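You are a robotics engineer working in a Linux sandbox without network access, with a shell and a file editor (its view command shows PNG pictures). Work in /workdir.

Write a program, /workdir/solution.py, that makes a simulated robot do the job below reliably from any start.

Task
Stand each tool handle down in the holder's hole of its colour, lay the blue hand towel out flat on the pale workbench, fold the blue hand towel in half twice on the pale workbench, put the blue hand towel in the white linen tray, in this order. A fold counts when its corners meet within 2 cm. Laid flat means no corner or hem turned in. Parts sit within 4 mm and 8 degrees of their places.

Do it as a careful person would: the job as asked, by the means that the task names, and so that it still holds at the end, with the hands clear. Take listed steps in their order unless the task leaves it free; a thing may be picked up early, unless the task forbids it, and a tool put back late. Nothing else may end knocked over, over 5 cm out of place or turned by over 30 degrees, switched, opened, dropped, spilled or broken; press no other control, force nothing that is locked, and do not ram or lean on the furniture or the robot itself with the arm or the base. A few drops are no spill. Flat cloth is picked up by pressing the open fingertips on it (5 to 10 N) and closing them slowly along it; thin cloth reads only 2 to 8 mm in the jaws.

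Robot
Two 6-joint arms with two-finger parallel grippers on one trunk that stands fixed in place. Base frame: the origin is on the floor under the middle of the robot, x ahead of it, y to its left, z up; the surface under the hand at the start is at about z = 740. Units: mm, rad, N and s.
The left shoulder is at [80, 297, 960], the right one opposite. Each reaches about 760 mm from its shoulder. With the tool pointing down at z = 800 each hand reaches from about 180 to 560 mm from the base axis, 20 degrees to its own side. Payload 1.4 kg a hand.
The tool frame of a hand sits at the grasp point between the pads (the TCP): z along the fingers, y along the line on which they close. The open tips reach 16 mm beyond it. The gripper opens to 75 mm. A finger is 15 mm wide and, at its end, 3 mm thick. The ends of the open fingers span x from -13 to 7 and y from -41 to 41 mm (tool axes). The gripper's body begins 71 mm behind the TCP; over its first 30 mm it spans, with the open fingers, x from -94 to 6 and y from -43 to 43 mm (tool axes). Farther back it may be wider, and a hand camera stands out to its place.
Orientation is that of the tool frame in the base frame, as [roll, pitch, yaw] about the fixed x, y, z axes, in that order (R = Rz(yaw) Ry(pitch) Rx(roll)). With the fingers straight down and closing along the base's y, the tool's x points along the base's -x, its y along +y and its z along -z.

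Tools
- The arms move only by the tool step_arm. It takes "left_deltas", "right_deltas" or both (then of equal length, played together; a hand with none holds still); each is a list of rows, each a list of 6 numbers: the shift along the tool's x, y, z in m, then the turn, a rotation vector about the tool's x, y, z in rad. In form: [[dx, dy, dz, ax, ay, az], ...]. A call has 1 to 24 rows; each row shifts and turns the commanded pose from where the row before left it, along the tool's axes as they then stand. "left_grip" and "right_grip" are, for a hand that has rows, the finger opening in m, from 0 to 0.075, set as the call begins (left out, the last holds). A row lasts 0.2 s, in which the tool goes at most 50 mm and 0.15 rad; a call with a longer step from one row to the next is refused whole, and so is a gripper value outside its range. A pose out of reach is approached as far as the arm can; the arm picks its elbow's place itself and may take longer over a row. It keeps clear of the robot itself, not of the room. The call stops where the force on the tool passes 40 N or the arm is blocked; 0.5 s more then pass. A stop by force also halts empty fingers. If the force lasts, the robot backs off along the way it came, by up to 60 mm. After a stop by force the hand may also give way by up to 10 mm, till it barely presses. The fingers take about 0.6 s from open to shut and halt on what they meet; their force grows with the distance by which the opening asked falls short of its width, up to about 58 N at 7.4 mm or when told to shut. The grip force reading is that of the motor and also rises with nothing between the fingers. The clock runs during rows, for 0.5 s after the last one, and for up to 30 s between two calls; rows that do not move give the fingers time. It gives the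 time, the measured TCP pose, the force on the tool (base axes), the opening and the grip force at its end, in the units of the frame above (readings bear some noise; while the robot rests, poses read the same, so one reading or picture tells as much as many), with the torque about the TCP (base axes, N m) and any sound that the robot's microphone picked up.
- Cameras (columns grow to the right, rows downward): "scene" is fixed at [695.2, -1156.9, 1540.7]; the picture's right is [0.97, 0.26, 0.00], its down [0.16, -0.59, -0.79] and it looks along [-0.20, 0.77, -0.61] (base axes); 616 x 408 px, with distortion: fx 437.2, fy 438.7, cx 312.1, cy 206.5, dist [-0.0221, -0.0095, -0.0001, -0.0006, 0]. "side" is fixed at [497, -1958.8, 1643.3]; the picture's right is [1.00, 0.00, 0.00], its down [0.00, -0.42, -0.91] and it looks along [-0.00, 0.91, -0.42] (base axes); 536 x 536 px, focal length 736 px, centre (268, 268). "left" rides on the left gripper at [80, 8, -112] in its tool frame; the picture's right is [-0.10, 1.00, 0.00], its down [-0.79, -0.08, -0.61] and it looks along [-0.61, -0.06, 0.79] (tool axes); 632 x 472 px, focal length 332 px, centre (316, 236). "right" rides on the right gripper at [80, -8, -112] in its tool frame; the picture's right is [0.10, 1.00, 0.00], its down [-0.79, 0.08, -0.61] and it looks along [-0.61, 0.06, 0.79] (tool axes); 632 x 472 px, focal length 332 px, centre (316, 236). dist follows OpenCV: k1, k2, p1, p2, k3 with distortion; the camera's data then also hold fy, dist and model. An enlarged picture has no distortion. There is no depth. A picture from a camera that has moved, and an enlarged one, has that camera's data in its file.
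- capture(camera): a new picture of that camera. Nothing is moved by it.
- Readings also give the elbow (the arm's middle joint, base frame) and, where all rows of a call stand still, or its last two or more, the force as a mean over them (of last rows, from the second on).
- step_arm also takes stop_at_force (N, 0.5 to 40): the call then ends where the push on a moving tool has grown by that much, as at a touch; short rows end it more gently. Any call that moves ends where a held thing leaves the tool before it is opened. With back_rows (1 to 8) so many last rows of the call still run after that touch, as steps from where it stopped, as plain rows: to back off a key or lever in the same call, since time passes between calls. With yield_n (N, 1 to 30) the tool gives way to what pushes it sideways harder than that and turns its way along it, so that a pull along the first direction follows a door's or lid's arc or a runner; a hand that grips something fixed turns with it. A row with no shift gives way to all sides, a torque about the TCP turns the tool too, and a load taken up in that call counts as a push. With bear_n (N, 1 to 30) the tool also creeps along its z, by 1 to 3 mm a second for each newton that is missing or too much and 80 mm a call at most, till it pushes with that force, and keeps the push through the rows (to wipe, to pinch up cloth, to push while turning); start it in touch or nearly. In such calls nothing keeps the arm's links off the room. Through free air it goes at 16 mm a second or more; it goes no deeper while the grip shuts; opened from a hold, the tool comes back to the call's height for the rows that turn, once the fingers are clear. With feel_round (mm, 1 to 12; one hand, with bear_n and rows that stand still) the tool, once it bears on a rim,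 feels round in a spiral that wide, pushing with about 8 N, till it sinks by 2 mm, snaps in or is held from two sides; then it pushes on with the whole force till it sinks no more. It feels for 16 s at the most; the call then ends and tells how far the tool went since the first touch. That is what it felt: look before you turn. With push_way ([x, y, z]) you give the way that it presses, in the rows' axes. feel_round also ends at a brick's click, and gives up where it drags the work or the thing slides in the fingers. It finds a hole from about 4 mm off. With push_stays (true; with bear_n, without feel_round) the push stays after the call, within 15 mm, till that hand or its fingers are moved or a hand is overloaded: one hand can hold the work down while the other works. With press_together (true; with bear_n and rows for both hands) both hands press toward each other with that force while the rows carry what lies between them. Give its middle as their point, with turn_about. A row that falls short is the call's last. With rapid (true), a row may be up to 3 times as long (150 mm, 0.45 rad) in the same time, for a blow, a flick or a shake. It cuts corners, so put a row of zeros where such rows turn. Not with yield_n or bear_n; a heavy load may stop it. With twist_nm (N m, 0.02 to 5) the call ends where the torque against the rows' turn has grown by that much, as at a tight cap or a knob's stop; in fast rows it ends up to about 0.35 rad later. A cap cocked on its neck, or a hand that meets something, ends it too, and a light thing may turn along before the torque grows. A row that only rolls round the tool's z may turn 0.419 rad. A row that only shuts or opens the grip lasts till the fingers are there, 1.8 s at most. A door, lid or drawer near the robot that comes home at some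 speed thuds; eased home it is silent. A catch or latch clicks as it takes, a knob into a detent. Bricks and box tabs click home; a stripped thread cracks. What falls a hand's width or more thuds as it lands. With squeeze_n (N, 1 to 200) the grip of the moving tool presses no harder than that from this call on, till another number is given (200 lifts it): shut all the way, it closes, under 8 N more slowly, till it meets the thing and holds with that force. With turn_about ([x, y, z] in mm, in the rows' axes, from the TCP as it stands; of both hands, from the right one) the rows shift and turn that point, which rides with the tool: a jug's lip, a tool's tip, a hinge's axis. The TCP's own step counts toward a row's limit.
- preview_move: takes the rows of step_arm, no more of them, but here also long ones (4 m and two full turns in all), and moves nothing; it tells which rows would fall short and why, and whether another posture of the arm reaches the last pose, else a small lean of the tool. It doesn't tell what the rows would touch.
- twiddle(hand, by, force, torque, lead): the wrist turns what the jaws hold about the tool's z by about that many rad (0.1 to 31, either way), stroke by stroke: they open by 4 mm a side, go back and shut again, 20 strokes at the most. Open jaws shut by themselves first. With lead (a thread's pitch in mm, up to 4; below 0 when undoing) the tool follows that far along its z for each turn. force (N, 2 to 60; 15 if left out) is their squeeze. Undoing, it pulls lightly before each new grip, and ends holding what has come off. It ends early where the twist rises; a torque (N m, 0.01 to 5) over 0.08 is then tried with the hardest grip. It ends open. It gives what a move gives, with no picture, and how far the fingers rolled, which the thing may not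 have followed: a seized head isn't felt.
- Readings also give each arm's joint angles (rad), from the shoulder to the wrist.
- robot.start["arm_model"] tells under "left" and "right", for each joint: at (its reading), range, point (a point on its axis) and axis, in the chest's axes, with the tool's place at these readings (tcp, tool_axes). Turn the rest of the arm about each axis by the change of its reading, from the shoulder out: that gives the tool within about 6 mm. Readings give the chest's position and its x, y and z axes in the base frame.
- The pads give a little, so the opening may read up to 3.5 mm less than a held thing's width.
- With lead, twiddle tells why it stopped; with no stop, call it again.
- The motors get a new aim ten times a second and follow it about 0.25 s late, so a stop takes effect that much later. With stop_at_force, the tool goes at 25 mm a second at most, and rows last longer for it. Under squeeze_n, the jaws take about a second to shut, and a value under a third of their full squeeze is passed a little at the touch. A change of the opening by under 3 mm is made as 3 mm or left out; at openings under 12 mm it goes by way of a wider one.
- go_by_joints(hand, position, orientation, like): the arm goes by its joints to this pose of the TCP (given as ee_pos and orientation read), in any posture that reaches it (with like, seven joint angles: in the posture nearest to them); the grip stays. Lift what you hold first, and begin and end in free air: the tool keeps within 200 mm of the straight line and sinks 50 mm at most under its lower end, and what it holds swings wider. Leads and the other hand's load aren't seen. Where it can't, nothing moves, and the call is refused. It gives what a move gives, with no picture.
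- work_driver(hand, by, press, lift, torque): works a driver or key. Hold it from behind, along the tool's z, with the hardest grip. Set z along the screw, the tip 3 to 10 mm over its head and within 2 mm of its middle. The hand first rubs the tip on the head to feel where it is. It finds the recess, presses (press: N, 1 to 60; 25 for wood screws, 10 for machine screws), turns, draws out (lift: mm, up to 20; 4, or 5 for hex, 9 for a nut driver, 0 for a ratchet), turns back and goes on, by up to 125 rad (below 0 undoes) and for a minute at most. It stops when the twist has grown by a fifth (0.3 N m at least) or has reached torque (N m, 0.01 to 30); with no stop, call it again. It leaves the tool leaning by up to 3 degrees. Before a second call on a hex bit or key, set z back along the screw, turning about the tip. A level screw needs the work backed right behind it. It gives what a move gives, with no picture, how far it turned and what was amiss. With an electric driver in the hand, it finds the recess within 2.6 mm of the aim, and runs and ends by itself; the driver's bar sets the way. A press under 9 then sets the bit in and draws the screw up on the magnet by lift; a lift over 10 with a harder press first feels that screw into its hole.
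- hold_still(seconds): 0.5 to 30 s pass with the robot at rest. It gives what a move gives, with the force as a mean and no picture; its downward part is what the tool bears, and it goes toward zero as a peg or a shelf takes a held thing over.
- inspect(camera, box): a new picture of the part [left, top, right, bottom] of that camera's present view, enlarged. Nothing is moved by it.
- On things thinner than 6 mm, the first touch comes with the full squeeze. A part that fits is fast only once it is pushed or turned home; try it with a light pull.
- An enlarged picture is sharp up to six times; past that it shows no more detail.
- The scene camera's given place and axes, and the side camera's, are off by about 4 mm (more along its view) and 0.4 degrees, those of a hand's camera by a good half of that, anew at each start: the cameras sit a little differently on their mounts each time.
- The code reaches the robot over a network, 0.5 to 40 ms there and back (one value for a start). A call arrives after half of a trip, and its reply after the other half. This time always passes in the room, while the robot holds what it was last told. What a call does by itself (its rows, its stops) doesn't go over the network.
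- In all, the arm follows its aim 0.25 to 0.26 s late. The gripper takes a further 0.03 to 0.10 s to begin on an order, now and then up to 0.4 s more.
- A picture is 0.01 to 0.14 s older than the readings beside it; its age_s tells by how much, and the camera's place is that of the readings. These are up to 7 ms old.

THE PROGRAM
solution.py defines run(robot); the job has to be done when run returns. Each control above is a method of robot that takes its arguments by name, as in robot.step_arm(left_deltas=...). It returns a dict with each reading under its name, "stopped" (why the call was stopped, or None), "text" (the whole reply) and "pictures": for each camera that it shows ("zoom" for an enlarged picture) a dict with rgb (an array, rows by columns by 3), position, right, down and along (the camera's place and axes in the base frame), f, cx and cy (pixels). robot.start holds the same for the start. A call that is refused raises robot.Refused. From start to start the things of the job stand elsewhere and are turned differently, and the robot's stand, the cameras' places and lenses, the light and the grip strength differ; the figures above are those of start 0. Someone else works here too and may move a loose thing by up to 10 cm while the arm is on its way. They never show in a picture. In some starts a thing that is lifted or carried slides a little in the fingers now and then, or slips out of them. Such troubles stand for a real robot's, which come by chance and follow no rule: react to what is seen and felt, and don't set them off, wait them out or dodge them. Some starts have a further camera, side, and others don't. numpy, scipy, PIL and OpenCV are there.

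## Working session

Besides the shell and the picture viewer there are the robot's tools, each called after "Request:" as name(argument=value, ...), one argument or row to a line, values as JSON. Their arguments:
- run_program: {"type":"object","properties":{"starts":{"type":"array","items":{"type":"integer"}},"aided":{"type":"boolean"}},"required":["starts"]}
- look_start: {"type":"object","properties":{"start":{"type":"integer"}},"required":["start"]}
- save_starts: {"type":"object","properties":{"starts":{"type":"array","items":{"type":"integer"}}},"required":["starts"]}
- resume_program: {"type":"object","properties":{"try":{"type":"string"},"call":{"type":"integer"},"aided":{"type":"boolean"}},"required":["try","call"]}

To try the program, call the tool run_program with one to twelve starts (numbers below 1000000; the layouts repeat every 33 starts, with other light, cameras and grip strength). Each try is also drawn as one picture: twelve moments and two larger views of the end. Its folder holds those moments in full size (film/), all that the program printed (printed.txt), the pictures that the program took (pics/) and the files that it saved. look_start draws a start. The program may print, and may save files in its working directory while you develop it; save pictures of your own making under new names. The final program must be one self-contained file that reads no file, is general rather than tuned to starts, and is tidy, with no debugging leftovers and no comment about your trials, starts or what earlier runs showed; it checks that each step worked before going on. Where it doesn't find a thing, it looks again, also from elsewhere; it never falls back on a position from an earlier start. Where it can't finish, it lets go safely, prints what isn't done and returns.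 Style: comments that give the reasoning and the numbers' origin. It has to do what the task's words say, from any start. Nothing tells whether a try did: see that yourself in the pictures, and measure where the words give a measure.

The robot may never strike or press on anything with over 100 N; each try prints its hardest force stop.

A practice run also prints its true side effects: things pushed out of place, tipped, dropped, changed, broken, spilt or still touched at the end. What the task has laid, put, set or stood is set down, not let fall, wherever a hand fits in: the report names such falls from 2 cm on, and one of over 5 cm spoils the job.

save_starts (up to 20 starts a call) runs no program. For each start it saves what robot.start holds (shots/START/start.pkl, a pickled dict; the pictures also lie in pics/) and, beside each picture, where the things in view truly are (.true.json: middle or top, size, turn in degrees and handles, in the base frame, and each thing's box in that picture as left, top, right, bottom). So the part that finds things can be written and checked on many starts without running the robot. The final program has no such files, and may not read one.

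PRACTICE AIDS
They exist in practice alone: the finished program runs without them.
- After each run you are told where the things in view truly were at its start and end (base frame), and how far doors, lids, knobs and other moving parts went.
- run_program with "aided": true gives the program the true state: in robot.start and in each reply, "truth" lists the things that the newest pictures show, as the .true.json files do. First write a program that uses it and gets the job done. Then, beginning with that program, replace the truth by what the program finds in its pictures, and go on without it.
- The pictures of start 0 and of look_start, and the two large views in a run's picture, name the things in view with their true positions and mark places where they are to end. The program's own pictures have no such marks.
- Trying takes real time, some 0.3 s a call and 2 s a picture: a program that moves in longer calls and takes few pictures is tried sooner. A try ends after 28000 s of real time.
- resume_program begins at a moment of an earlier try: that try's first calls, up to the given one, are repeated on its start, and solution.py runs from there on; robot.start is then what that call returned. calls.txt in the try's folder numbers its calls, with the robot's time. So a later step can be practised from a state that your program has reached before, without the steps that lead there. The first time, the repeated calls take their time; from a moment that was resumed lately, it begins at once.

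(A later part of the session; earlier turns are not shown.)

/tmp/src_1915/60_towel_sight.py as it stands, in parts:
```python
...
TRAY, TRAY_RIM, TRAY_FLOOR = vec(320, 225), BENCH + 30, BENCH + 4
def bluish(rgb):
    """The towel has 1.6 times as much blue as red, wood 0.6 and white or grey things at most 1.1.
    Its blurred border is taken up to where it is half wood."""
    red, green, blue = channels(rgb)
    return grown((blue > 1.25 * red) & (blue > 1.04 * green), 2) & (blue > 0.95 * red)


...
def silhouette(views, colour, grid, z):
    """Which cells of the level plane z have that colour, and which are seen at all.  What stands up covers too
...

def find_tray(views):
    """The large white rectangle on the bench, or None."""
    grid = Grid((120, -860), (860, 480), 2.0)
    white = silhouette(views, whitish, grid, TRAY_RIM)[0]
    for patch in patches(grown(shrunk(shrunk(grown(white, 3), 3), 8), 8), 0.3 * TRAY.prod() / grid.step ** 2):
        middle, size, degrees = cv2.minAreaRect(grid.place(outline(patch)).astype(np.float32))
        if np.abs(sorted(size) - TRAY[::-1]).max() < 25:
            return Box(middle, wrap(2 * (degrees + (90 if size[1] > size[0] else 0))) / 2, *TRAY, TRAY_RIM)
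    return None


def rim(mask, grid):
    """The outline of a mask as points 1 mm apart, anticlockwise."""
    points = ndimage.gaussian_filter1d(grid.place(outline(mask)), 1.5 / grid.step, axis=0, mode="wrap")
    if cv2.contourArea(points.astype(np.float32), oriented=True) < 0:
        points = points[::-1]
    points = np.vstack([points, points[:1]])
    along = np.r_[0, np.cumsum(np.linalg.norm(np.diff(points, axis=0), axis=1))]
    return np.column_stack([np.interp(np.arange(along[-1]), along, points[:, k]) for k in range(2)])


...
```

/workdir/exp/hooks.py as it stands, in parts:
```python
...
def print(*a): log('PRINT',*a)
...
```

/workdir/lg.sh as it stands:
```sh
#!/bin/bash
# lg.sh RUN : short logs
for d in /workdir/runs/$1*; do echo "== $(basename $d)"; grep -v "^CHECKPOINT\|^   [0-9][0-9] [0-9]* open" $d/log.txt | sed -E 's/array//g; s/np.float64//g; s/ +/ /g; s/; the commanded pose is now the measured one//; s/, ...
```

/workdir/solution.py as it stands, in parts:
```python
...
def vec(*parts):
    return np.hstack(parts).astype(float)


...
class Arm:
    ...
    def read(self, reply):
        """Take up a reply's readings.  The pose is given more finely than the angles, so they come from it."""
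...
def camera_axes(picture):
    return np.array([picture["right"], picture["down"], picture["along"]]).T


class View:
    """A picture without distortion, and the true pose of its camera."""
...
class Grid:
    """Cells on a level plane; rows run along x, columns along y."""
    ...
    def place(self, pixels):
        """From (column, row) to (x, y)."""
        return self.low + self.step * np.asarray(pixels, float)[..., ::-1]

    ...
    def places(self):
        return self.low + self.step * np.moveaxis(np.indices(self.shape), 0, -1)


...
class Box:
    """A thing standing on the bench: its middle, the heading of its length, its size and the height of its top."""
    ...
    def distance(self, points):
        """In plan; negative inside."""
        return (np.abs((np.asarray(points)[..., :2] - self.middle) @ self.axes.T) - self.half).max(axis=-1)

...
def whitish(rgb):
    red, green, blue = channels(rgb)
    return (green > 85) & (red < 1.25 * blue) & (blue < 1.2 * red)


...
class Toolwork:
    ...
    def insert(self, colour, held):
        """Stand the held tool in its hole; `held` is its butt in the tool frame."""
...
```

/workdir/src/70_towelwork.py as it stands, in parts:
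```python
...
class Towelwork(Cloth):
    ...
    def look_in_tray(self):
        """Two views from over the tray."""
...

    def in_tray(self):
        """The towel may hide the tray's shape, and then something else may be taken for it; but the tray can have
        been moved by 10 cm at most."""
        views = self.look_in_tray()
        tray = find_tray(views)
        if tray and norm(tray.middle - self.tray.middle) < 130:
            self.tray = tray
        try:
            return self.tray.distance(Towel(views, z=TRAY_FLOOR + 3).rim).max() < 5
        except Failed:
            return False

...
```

View /tmp/s701.png

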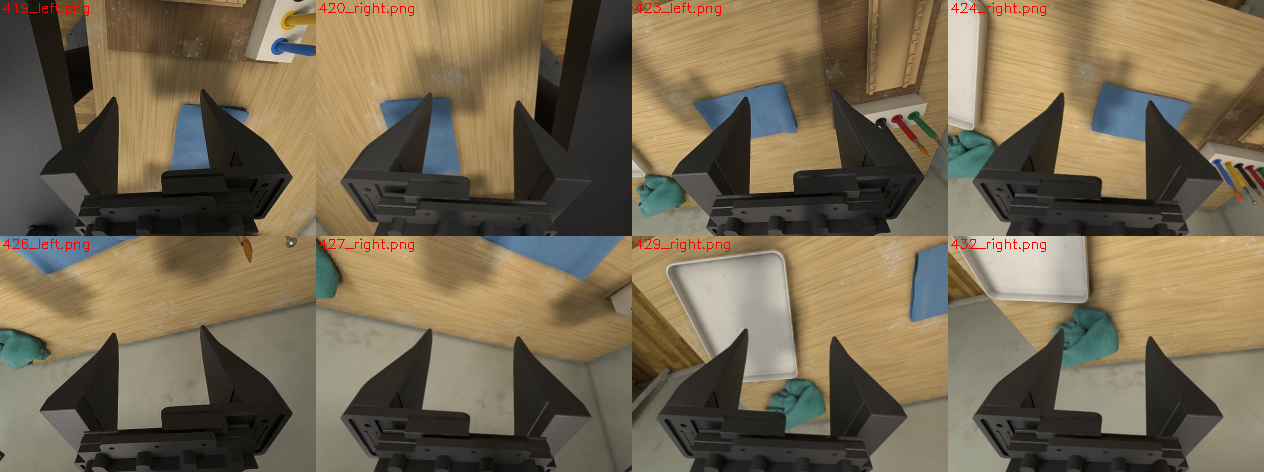

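View /tmp/s705.png

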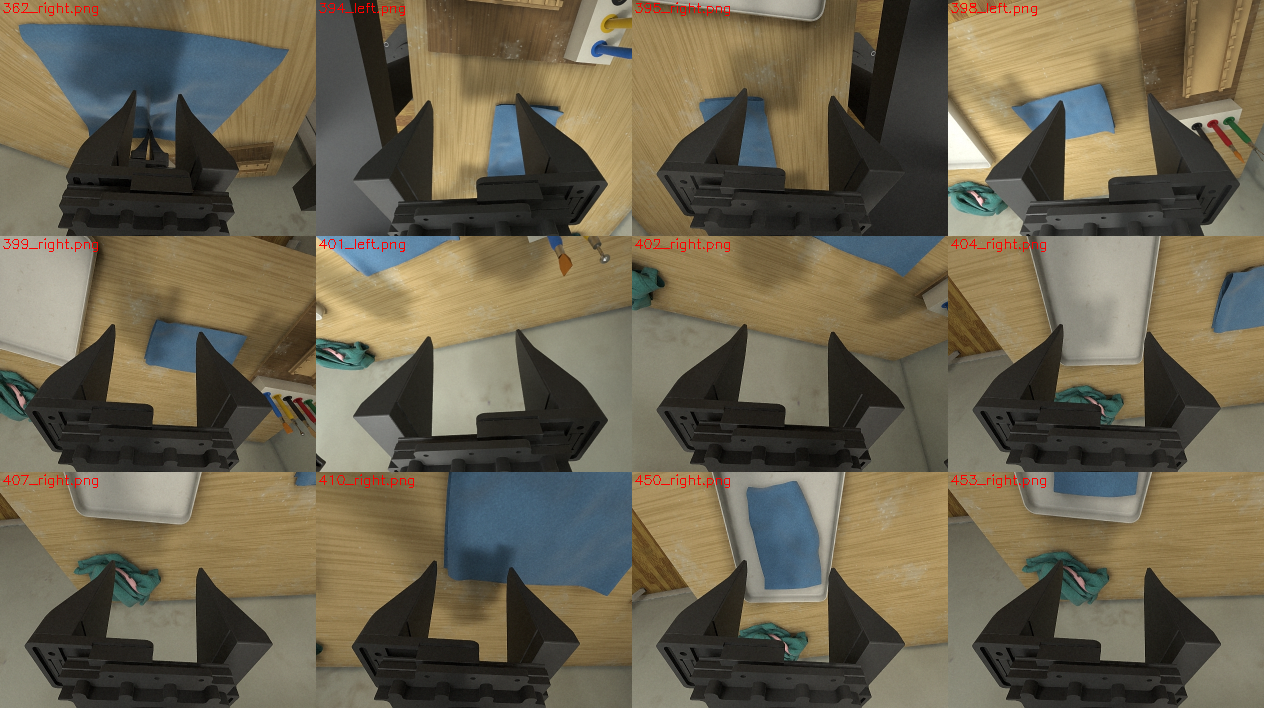

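View /workdir/runs/140_start710/film.png

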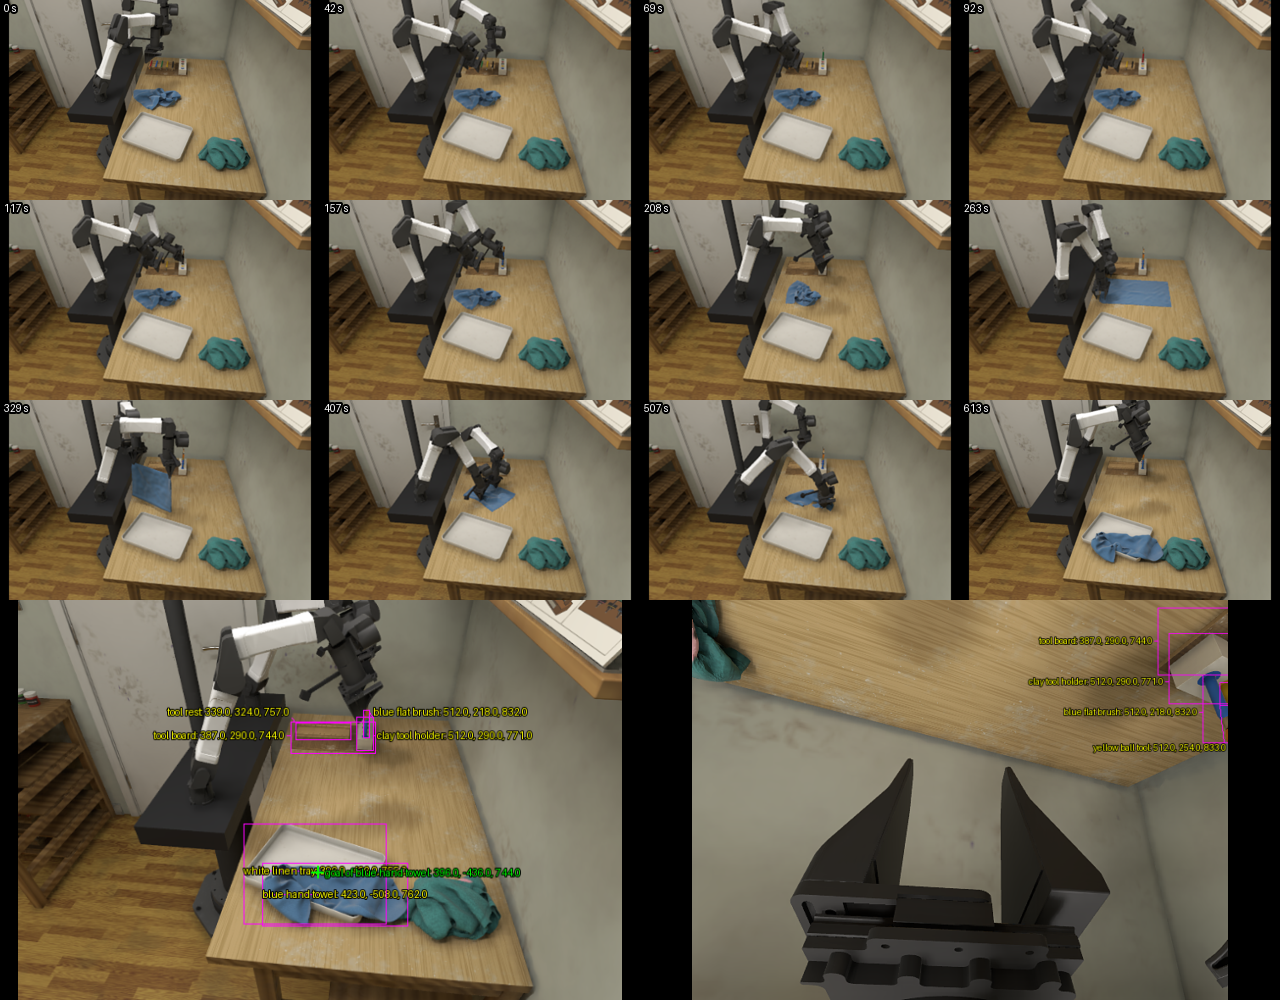

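```bash
cd /workdir; ls runs/140_start710/film runs/140_start705/film | tr '\n' ' '; sed -n '335,450p' runs/140_start710/calls.txt | awk '{printf "%s:%s%s ", $1, $2, ($4=="step_arm"?"":$4)}'; python3 - <<'E'
import cv2,glob,numpy as np
fs=['runs/140_start710/pics/381_right.png','runs/140_start705/pics/410_right.png','runs/140_start705/pics/450_right.png']
for s in (719,723):
    g=sorted(glob.glob(f'runs/140_start{s}/pics/*.png')); fs+=[g[-3]]
fs+=['runs/140_start710/pics/369_right.png']
ims=[]
for f in fs:
    im=cv2.imread(f); cv2.putText(im,f[9:],(2,14),0,.55,(0,0,255)); ims.append(im)
cv2.imwrite('/tmp/a.png',np.vstack([np.hstack(ims[:3]),np.hstack(ims[3:])]))
E
grep -h -B1 -A4 "take \[(([^(]*270" runs/129*/log.txt runs/13[0-2]*/log.txt 2>/dev/null | head -0; for r in 130 131 132; do ./lg.sh $r 200 | grep -A6 "270.0" | grep -v "^--"; done; grep -n "def whitish" -A6 src/*.py
```

```text
runs/140_start705/film: 00_0s.png 01_41s.png 02_62s.png 03_89s.png 04_114s.png 05_136s.png 06_176s.png 07_212s.png 08_270s.png 09_341s.png 10_403s.png 11_490s.png  runs/140_start710/film: 00_0s.png 01_42s.png 02_69s.png 03_92s.png 04_117s.png 05_157s.png 06_208s.png 07_263s.png 08_329s.png 09_407s.png 10_507s.png 11_613s.png 335:435.2 336:435.2capture 337:436.8 338:439.8hold_still 339:439.8capture 340:440.2preview_move 341:443.5 342:446.6hold_still 343:446.6capture 344:447.6 345:448.6 346:449.3 347:450.1 348:450.8 349:451.6 350:452.5 351:454.6 352:455.4 353:456.5 354:457.3 355:458.4 356:459.2 357:460.2 358:461.9 359:462.7 360:463.8 361:464.6 362:465.6 363:467.3 364:468.0 365:469.2 366:469.9 367:471.1 368:471.8 369:472.9 370:473.7 371:474.8 372:475.6 373:481.3 374:482.4 375:483.1 376:483.9 377:484.6 378:485.5 379:486.2 380:486.9 381:489.1 382:489.8 383:491.0 384:491.7 385:492.9 386:493.6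 387:494.8 388:495.5 389:496.6 390:497.4 391:498.5 392:499.3 393:500.4 394:501.2 395:502.5 396:503.3 397:504.8 398:505.6 399:506.5 400:507.3 401:508.4 402:509.6 403:510.5 404:511.6 405:512.4 406:513.1 407:513.9 408:514.7 409:516.9 410:517.6 411:519.3 412:520.0 413:521.2 414:521.9 415:523.3 416:524.0 417:525.2 418:525.9 419:527.0 420:527.8 421:528.9 422:529.7 423:530.7 424:532.4 425:533.2 426:534.3 427:535.2 428:536.4 429:537.1 430:538.3 431:539.2 432:544.6 433:546.2 434:548.2hold_still 435:552.6 436:554.1 437:555.7 438:559.2 439:559.3capture 440:560.9 441:563.9hold_still 442:563.9capture 443:565.1 444:568.9 445:572.0hold_still 446:572.0capture 447:572.0capture 448:575.0 449:575.1capture 450:575.1capture  take [(([ 452., -156.]), 89, 270.0, 8)]
 ! 241 ['stopped in row 1 (right hand): the held thing left the tool']
 ! 249 ['stopped in row 2 (right hand): the held thing left the tool']
 ! 254 ['stopped in row 2 (right hand): the held thing left the tool']
 ! 257 ['stopped in row 2 (right hand): the held thing left the tool']
 fingers 59.4@15 53.1@16 45.8@14 40.3@15 33.3@16 28.4@16 21.8@14 16.8@17 11.0@14 8.1@14
 held [7.8]
 take [(([ 461., -144.]), 93, 270.0, 8)]
 ! 242 ['stopped in row 2 (right hand): the held thing left the tool']
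 ! 245 ['stopped in row 1 (right hand): the held thing left the tool']
 ! 255 ['stopped in row 1 (right hand): the held thing left the tool']
 fingers 59.4@15 51.1@16 45.8@1 40.6@14 33.9@15 28.3@17 23.2@17 16.6@13 14.2@15 8.2@16
 held [7.2]
 263 taken [[530, -103, 750], [530, -105, 756], [524, -104, 758], [513, -107]] open 0.23 top 778.0 pairs 20 6 spread 23
 take [(([ 458., -203.]), 90, 270.0, 8)]
 ! 262 ['stopped in row 1 (right hand): the held thing left the tool']
 fingers 59.1@15 51.8@16 47.3@1 40.9@15 34.7@16 28.8@16 23.0@17 17.1@17 9.8@17 6.2@16
 held [34.4]
PRINT EXC RuntimeError('out of time') [('main', 2010), ('run', 1732), ('stow', 1690), ('lift_stack', 1673), ('take', 1936), ('close_up', 1919), ('look_closely', 470), ('call4', 2000)]
== 132_start655
edge 178.5 limit 237.57536319288795 tray (([ 426., -433.]), 0.0)
 take [(([ 457., -109.]), 86, 270.0, 8)]
 ! 267 ['stops so far: 1, the hardest at 40 N', 'stopped in row 1 (right hand): the held thing left the tool']
 ! 271 ['stops so far: 1, the hardest at 40 N', 'stopped in row 2 (right hand): the held thing left the tool']
 ! 278 ['stops so far: 1, the hardest at 40 N', 'stopped in row 1 (right hand): the held thing left the tool']
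 fingers 59.8@15 53.5@16 45.5@13 39.5@15 33.5@14 27.5@15 23.0@1 16.8@13 13.5@15 9.0@15
 held [8.8]
 287 taken [[537, -66, 754], [538, -65, 756], [517, -63], [524, -63]] open 0.23 top 778.0 pairs 15 22 spread 22
 take [(([ 465., -220.]), 86, 270.0, 8)]
 held [64.6]
PRINT EXC RuntimeError('out of time') [('main', 2010), ('run', 1732), ('stow', 1690), ('lift_stack', 1673), ('take', 1936), ('close_up', 1919), ('look_closely', 470), ('call4', 2000)]
src/50_tool_sight.py:29:def whitish(rgb):
src/50_tool_sight.py-30-    red, green, blue = channels(rgb)
src/50_tool_sight.py-31-    return (green > 85) & (red < 1.25 * blue) & (blue < 1.2 * red)
src/50_tool_sight.py-32-
src/50_tool_sight.py-33-
src/50_tool_sight.py-34-def annulus(inner, outer, step):
src/50_tool_sight.py-35-    """A kernel that takes the mean over a ring."""
```

View /tmp/a.png

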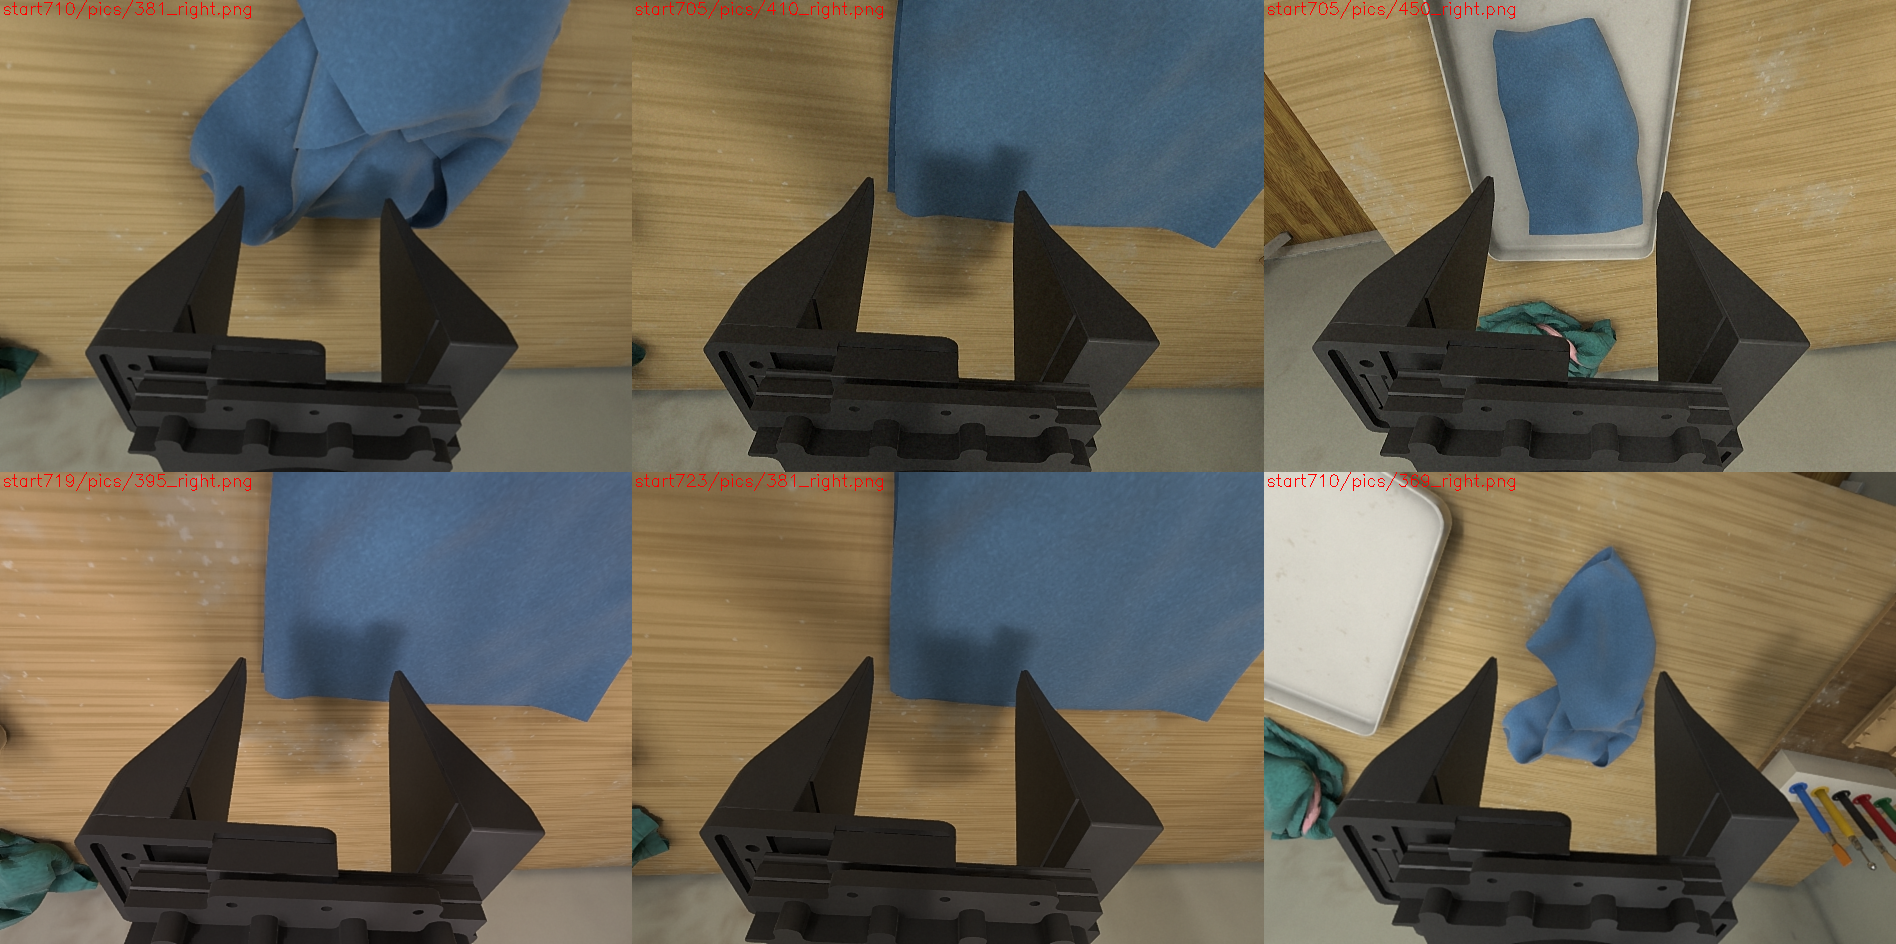

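```bash
cd /workdir && python3 - <<'E'
p='src/60_towel_sight.py'; s=open(p).read()
a=s.index('def find_tray'); b=s.index('def rim(')
s=s[:a]+'''def find_tray(views, colour=whitish):
    """The white rectangle of the tray's size that has something else round most of it, or None.  Where the tray
    stands at the bench's end, the grey floor touches it in the pictures."""
    grid = Grid((120, -860), (860, 480), 3.0)
    white, seen = silhouette(views, colour, grid, TRAY_RIM)
    other = (seen & ~white).astype(np.float32)
    white, offsets = white - 2 * other, Grid((-231, -231), (232, 232), grid.step).places()
    best, tray = 0, None
    for yaw in range(-90, 90, 2):
        outside = Box((0, 0), yaw, *TRAY, TRAY_RIM).distance(offsets)
        filled, framed = (cv2.filter2D(image, -1, part / part.sum(), borderType=cv2.BORDER_CONSTANT)
                          for image, part in ((white, outside < -6), (other, np.abs(outside - 12) < 9)))
        score = (filled + framed) * (filled > 0.7) * (framed > 0.55)
        if score.max() > best:
            best, cell = score.max(), np.unravel_index(score.argmax(), score.shape)
            tray = Box(grid.place(cell[::-1]), yaw, *TRAY, TRAY_RIM)
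    return tray


'''+s[b:]
open(p,'w').write(s)
p='src/70_towelwork.py'; s=open(p).read()
a=s.index('    def in_tray'); b=s.index('        try:\n            return self.tray.distance')
s=s[:a]+'''    def in_tray(self):
        views = self.look_in_tray()
        self.tray = find_tray(views, lambda rgb: whitish(rgb) | bluish(rgb)) or self.tray
'''+s[b:]
open(p,'w').write(s)
E
./build.sh; cat > /tmp/tt.py <<'E'
import sys,glob,pickle,time,json; sys.path.insert(0,'/workdir')
from solution import *
def load(p):
    out=[]
    for d in pickle.load(open(p,'rb')):
        v=View.__new__(View); v.__dict__.update(d); out.append(v)
    return out
show=lambda t: t and (t.middle.round().tolist(),t.yaw)
t0=time.time()
hid=load('runs/132_start633/views_t07.pkl')[0].hidden
vs=[]
for n in ('429','432'):
    j=json.load(open(f'runs/140_start701/pics/{n}_right.json')); rgb=cv2.imread(f'runs/140_start701/pics/{n}_right.png')[...,::-1]
    j['rgb']=rgb; g=48/np.mean(rgb[-70:-5,200:450],axis=(0,1))
    vs.append(View(j,(vec(j['position']),camera_axes(j)),hid,g))
print('701',show(find_tray(vs)),show(find_tray(vs[:1])),time.time()-t0)
for r in sys.argv[1:]:
    print(r,[(f.split('views_')[1][:-4],show(find_tray(load(f),*([lambda rgb: whitish(rgb)|bluish(rgb)] if 't08' in f else [])))) for f in sorted(glob.glob(f'runs/{r}/views_*')) if any(k in f for k in ('cal','_t','_03','_05'))],flush=True)
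E
(timeout 50 python3 /tmp/tt.py 132_start633 132_start644 132_start653 & timeout 50 python3 /tmp/tt.py 132_start655 132_start662; wait)
sed -n '236,335p' runs/140_start710/calls.txt | awk '{printf "%s:%s%s ", $1, $2, ($4=="step_arm"?"":$4)}'; ls runs/140_start710/pics | grep png | head -100 | tail -60 | tr '\n' ' '
python3 - <<'E'
import cv2,glob,numpy as np
fs=[f'runs/140_start710/pics/{n}.png' for n in ('299_right','303_right','310_left','311_right','312_left','335_right')]
ims=[]
for f in fs:
    im=cv2.imread(f); cv2.putText(im,f[9:],(2,14),0,.55,(0,0,255)); ims.append(im)
cv2.imwrite('/tmp/a.png',np.vstack([np.hstack(ims[:3]),np.hstack(ims[3:])]))
E
```

```text
701 ([402.0, -581.0], -14) ([402.0, -578.0], -12) 2.2553553581237793
132_start633 [('03', None), ('05', None), ('cal', ([444.0, -530.0], -6)), ('t07', ([444.0, -539.0], -6)), ('t08', ([444.0, -539.0], -4))]
701 ([402.0, -581.0], -14) ([402.0, -578.0], -12) 2.1608479022979736
132_start655 [('03', None), ('05', None), ('cal', ([426.0, -431.0], 0)), ('t08', ([429.0, -434.0], 0)), ('t09', None)]
132_start662 [('03', ([420.0, -419.0], -4)), ('05', ([423.0, -422.0], 0)), ('cal', ([420.0, -437.0], -6)), ('t07', ([423.0, -440.0], -6))]
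132_start644 [('03', None), ('05', None), ('cal', ([393.0, -440.0], -18)), ('t07', ([402.0, -443.0], -18)), ('t08', ([402.0, -443.0], -18))]
132_start653 [('03', None), ('05', None), ('cal', ([417.0, -509.0], -2)), ('t07', ([417.0, -518.0], -2))]
236:298.7capture 237:298.8capture 238:299.6 239:300.6 240:301.3 241:302.1 242:302.8 243:303.6 244:304.3 245:305.9 246:306.6 247:308.3 248:309.0 249:310.2 250:310.9 251:312.1 252:312.8 253:314.1 254:314.9 255:320.6 256:322.1 257:325.1 258:328.8 259:331.4hold_still 260:335.8 261:337.5 262:339.1 263:340.7 264:343.1 265:343.1capture 266:343.2capture 267:346.2 268:346.2capture 269:346.3capture 270:348.1 271:348.2capture 272:348.2capture 273:349.1preview_move 274:353.5 275:356.6hold_still 276:356.6capture 277:356.7capture 278:356.8capture 279:357.8 280:358.8 281:360.8hold_still 282:361.6 283:362.3 284:363.0 285:364.0 286:365.5 287:366.3 288:367.4 289:368.1 290:369.3 291:370.0 292:371.2 293:371.9 294:373.1 295:373.8 296:379.6 297:380.5 298:381.3 299:383.5hold_still 300:383.6capture 301:384.4 302:385.3 303:386.1 304:388.2 305:389.0 306:390.3 307:391.1 308:392.2 309:393.0 310:394.6 311:395.4 312:396.4 313:398.2 314:398.9 315:400.1 316:400.8 317:406.6 318:408.3 319:410.5 320:415.1 321:417.1 322:419.4 323:421.2 324:422.8 325:423.9 326:427.3 327:427.3capture 328:427.4capture 329:430.3 330:430.4capture 331:430.4capture 332:432.2 333:432.2capture 334:432.3capture 335:435.2 151_zoom.png 152_zoom.png 153_zoom.png 154_zoom.png 155_zoom.png 158_left.png 159_right.png 162_left.png 163_right.png 165_left.png 166_right.png 171_left.png 185_left.png 186_right.png 188_left.png 189_right.png 192_left.png 193_right.png 196_left.png 197_right.png 234_left.png 235_right.png 237_left.png 238_right.png 240_left.png 241_right.png 245_left.png 246_right.png 255_left.png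 256_right.png 258_left.png 259_right.png 261_left.png 262_right.png 267_left.png 268_right.png 298_left.png 299_right.png 302_left.png 303_right.png 305_left.png 306_right.png 310_left.png 311_right.png 312_left.png 335_right.png 364_left.png 365_right.png 368_left.png 369_right.png 371_left.png 372_right.png 374_right.png 377_right.png 381_right.png 481_right.png 485_right.png 489_left.png 490_right.png 492_left.png 
```

View /tmp/a.png

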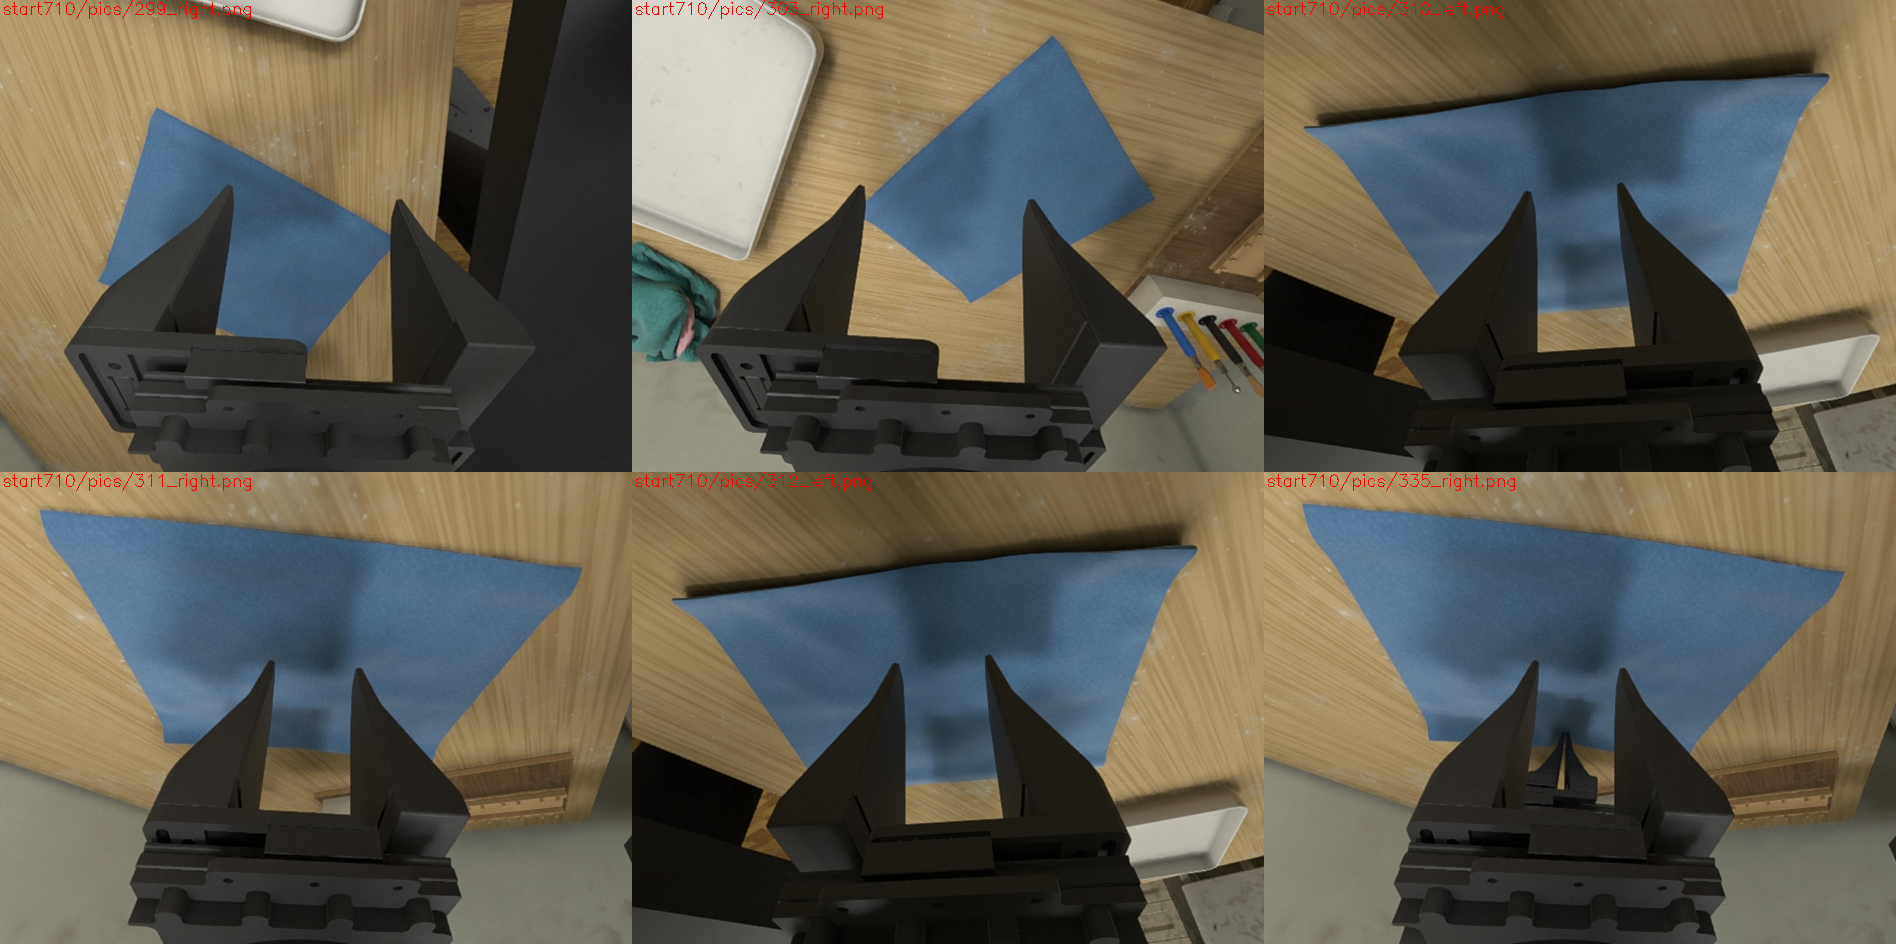

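```bash
cd /workdir && python3 - <<'E'
import cv2,glob,numpy as np
fs=['runs/140_start710/pics/335_right.png','runs/140_start705/pics/362_right.png','runs/140_start701/pics/349_right.png']
ims=[cv2.resize(cv2.imread(f)[170:330,200:400],(600,480),interpolation=cv2.INTER_CUBIC) for f in fs]
f=[cv2.imread(x) for x in ('runs/140_start710/film/09_407s.png','runs/140_start710/film/06_208s.png','runs/140_start705/film/10_403s.png')]
print(f[0].shape)
f=[cv2.resize(x[x.shape[0]//4:x.shape[0]*3//4,x.shape[1]//4:x.shape[1]*3//4],(600,400),interpolation=cv2.INTER_CUBIC) for x in f]
cv2.imwrite('/tmp/a.png',np.vstack([np.hstack(ims),np.hstack(f)]))
E
cat runs/140_start710/pics/335_right.json | head -c 600; echo; grep -h -A3 "aim left" runs/12[5789]*/log.txt runs/132*/log.txt | grep -h "held\|fingers" | cut -c1-90 | head -50
```

```text
(400, 640, 3)
{"position": [301.4, -229.2, 914.5], "right": [-0.8799, 0.4634, -0.1047], "down": [0.1447, 0.4711, 0.8702], "along": [0.4526, 0.7505, -0.4816], "f": 332.1, "cx": 316.0, "cy": 236.0, "age_s": 0.119}
    fingers 31.1@9 25.8@10 19.3@11 12.9@9 4.8@10
  held [2.0]
    fingers 29.8@7 24.1@9 17.7@10 13.1@10 2.3@11
  held [2.1]
    fingers 29.2@8 23.3@10 17.5@9 12.1@10 3.2@10
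  held [3.2]
    fingers 31.0@8 24.5@10 18.9@11 13.0@11 1.9@11
  held [1.9]
    fingers 29.3@7 23.7@8 18.1@9 11.4@10 2.2@10
  held [2.2]
    fingers 30.9@7 25.5@9 18.8@9 13.0@10 2.0@10
  held [2.0]
    fingers 31.1@8 25.2@9 19.3@10 12.6@10 0.0@9
    fingers 30.5@9 24.9@9 19.3@9 12.9@10 1.7@10
    fingers 30.8@8 25.2@8 18.8@10 12.9@10 4.8@11
  held [2.0]
    fingers 29.2@9 23.2@9 17.6@9 11.5@10 2.3@10
  held [2.3]
    fingers 31.4@8 25.1@9 18.5@10 13.2@10 5.0@10
  held [1.7]
    fingers 29.5@8 24.0@9 17.2@9 11.5@9 2.5@10
  held [2.5]
    fingers 29.5@8 23.8@11 17.3@10 11.5@11 2.5@11
  held [2.2]
    fingers 31.4@8 24.9@10 19.2@10 12.9@10 1.8@9
  held [1.8]
    fingers 31.2@8 24.6@10 19.1@10 10.8@10 2.2@10
  held [2.2]
    fingers 30.8@8 24.9@8 18.9@10 13.2@10 0.0@10
    fingers 31.0@9 24.9@9 18.9@10 13.2@9 4.4@10
    fingers 29.3@8 23.5@9 18.0@10 12.2@9 1.7@10
  held [1.7]
    fingers 30.1@9 24.4@8 17.8@9 12.2@10 4.3@10
  held [1.6]
    fingers 31.1@8 25.2@8 18.8@9 12.9@9 2.0@11
  held [2.0]
    fingers 29.2@9 23.2@10 17.8@10 11.5@9 2.5@10
  held [2.2]
    fingers 29.4@7 23.7@9 19.2@9 12.8@9 6.7@10
  held [5.1]
```

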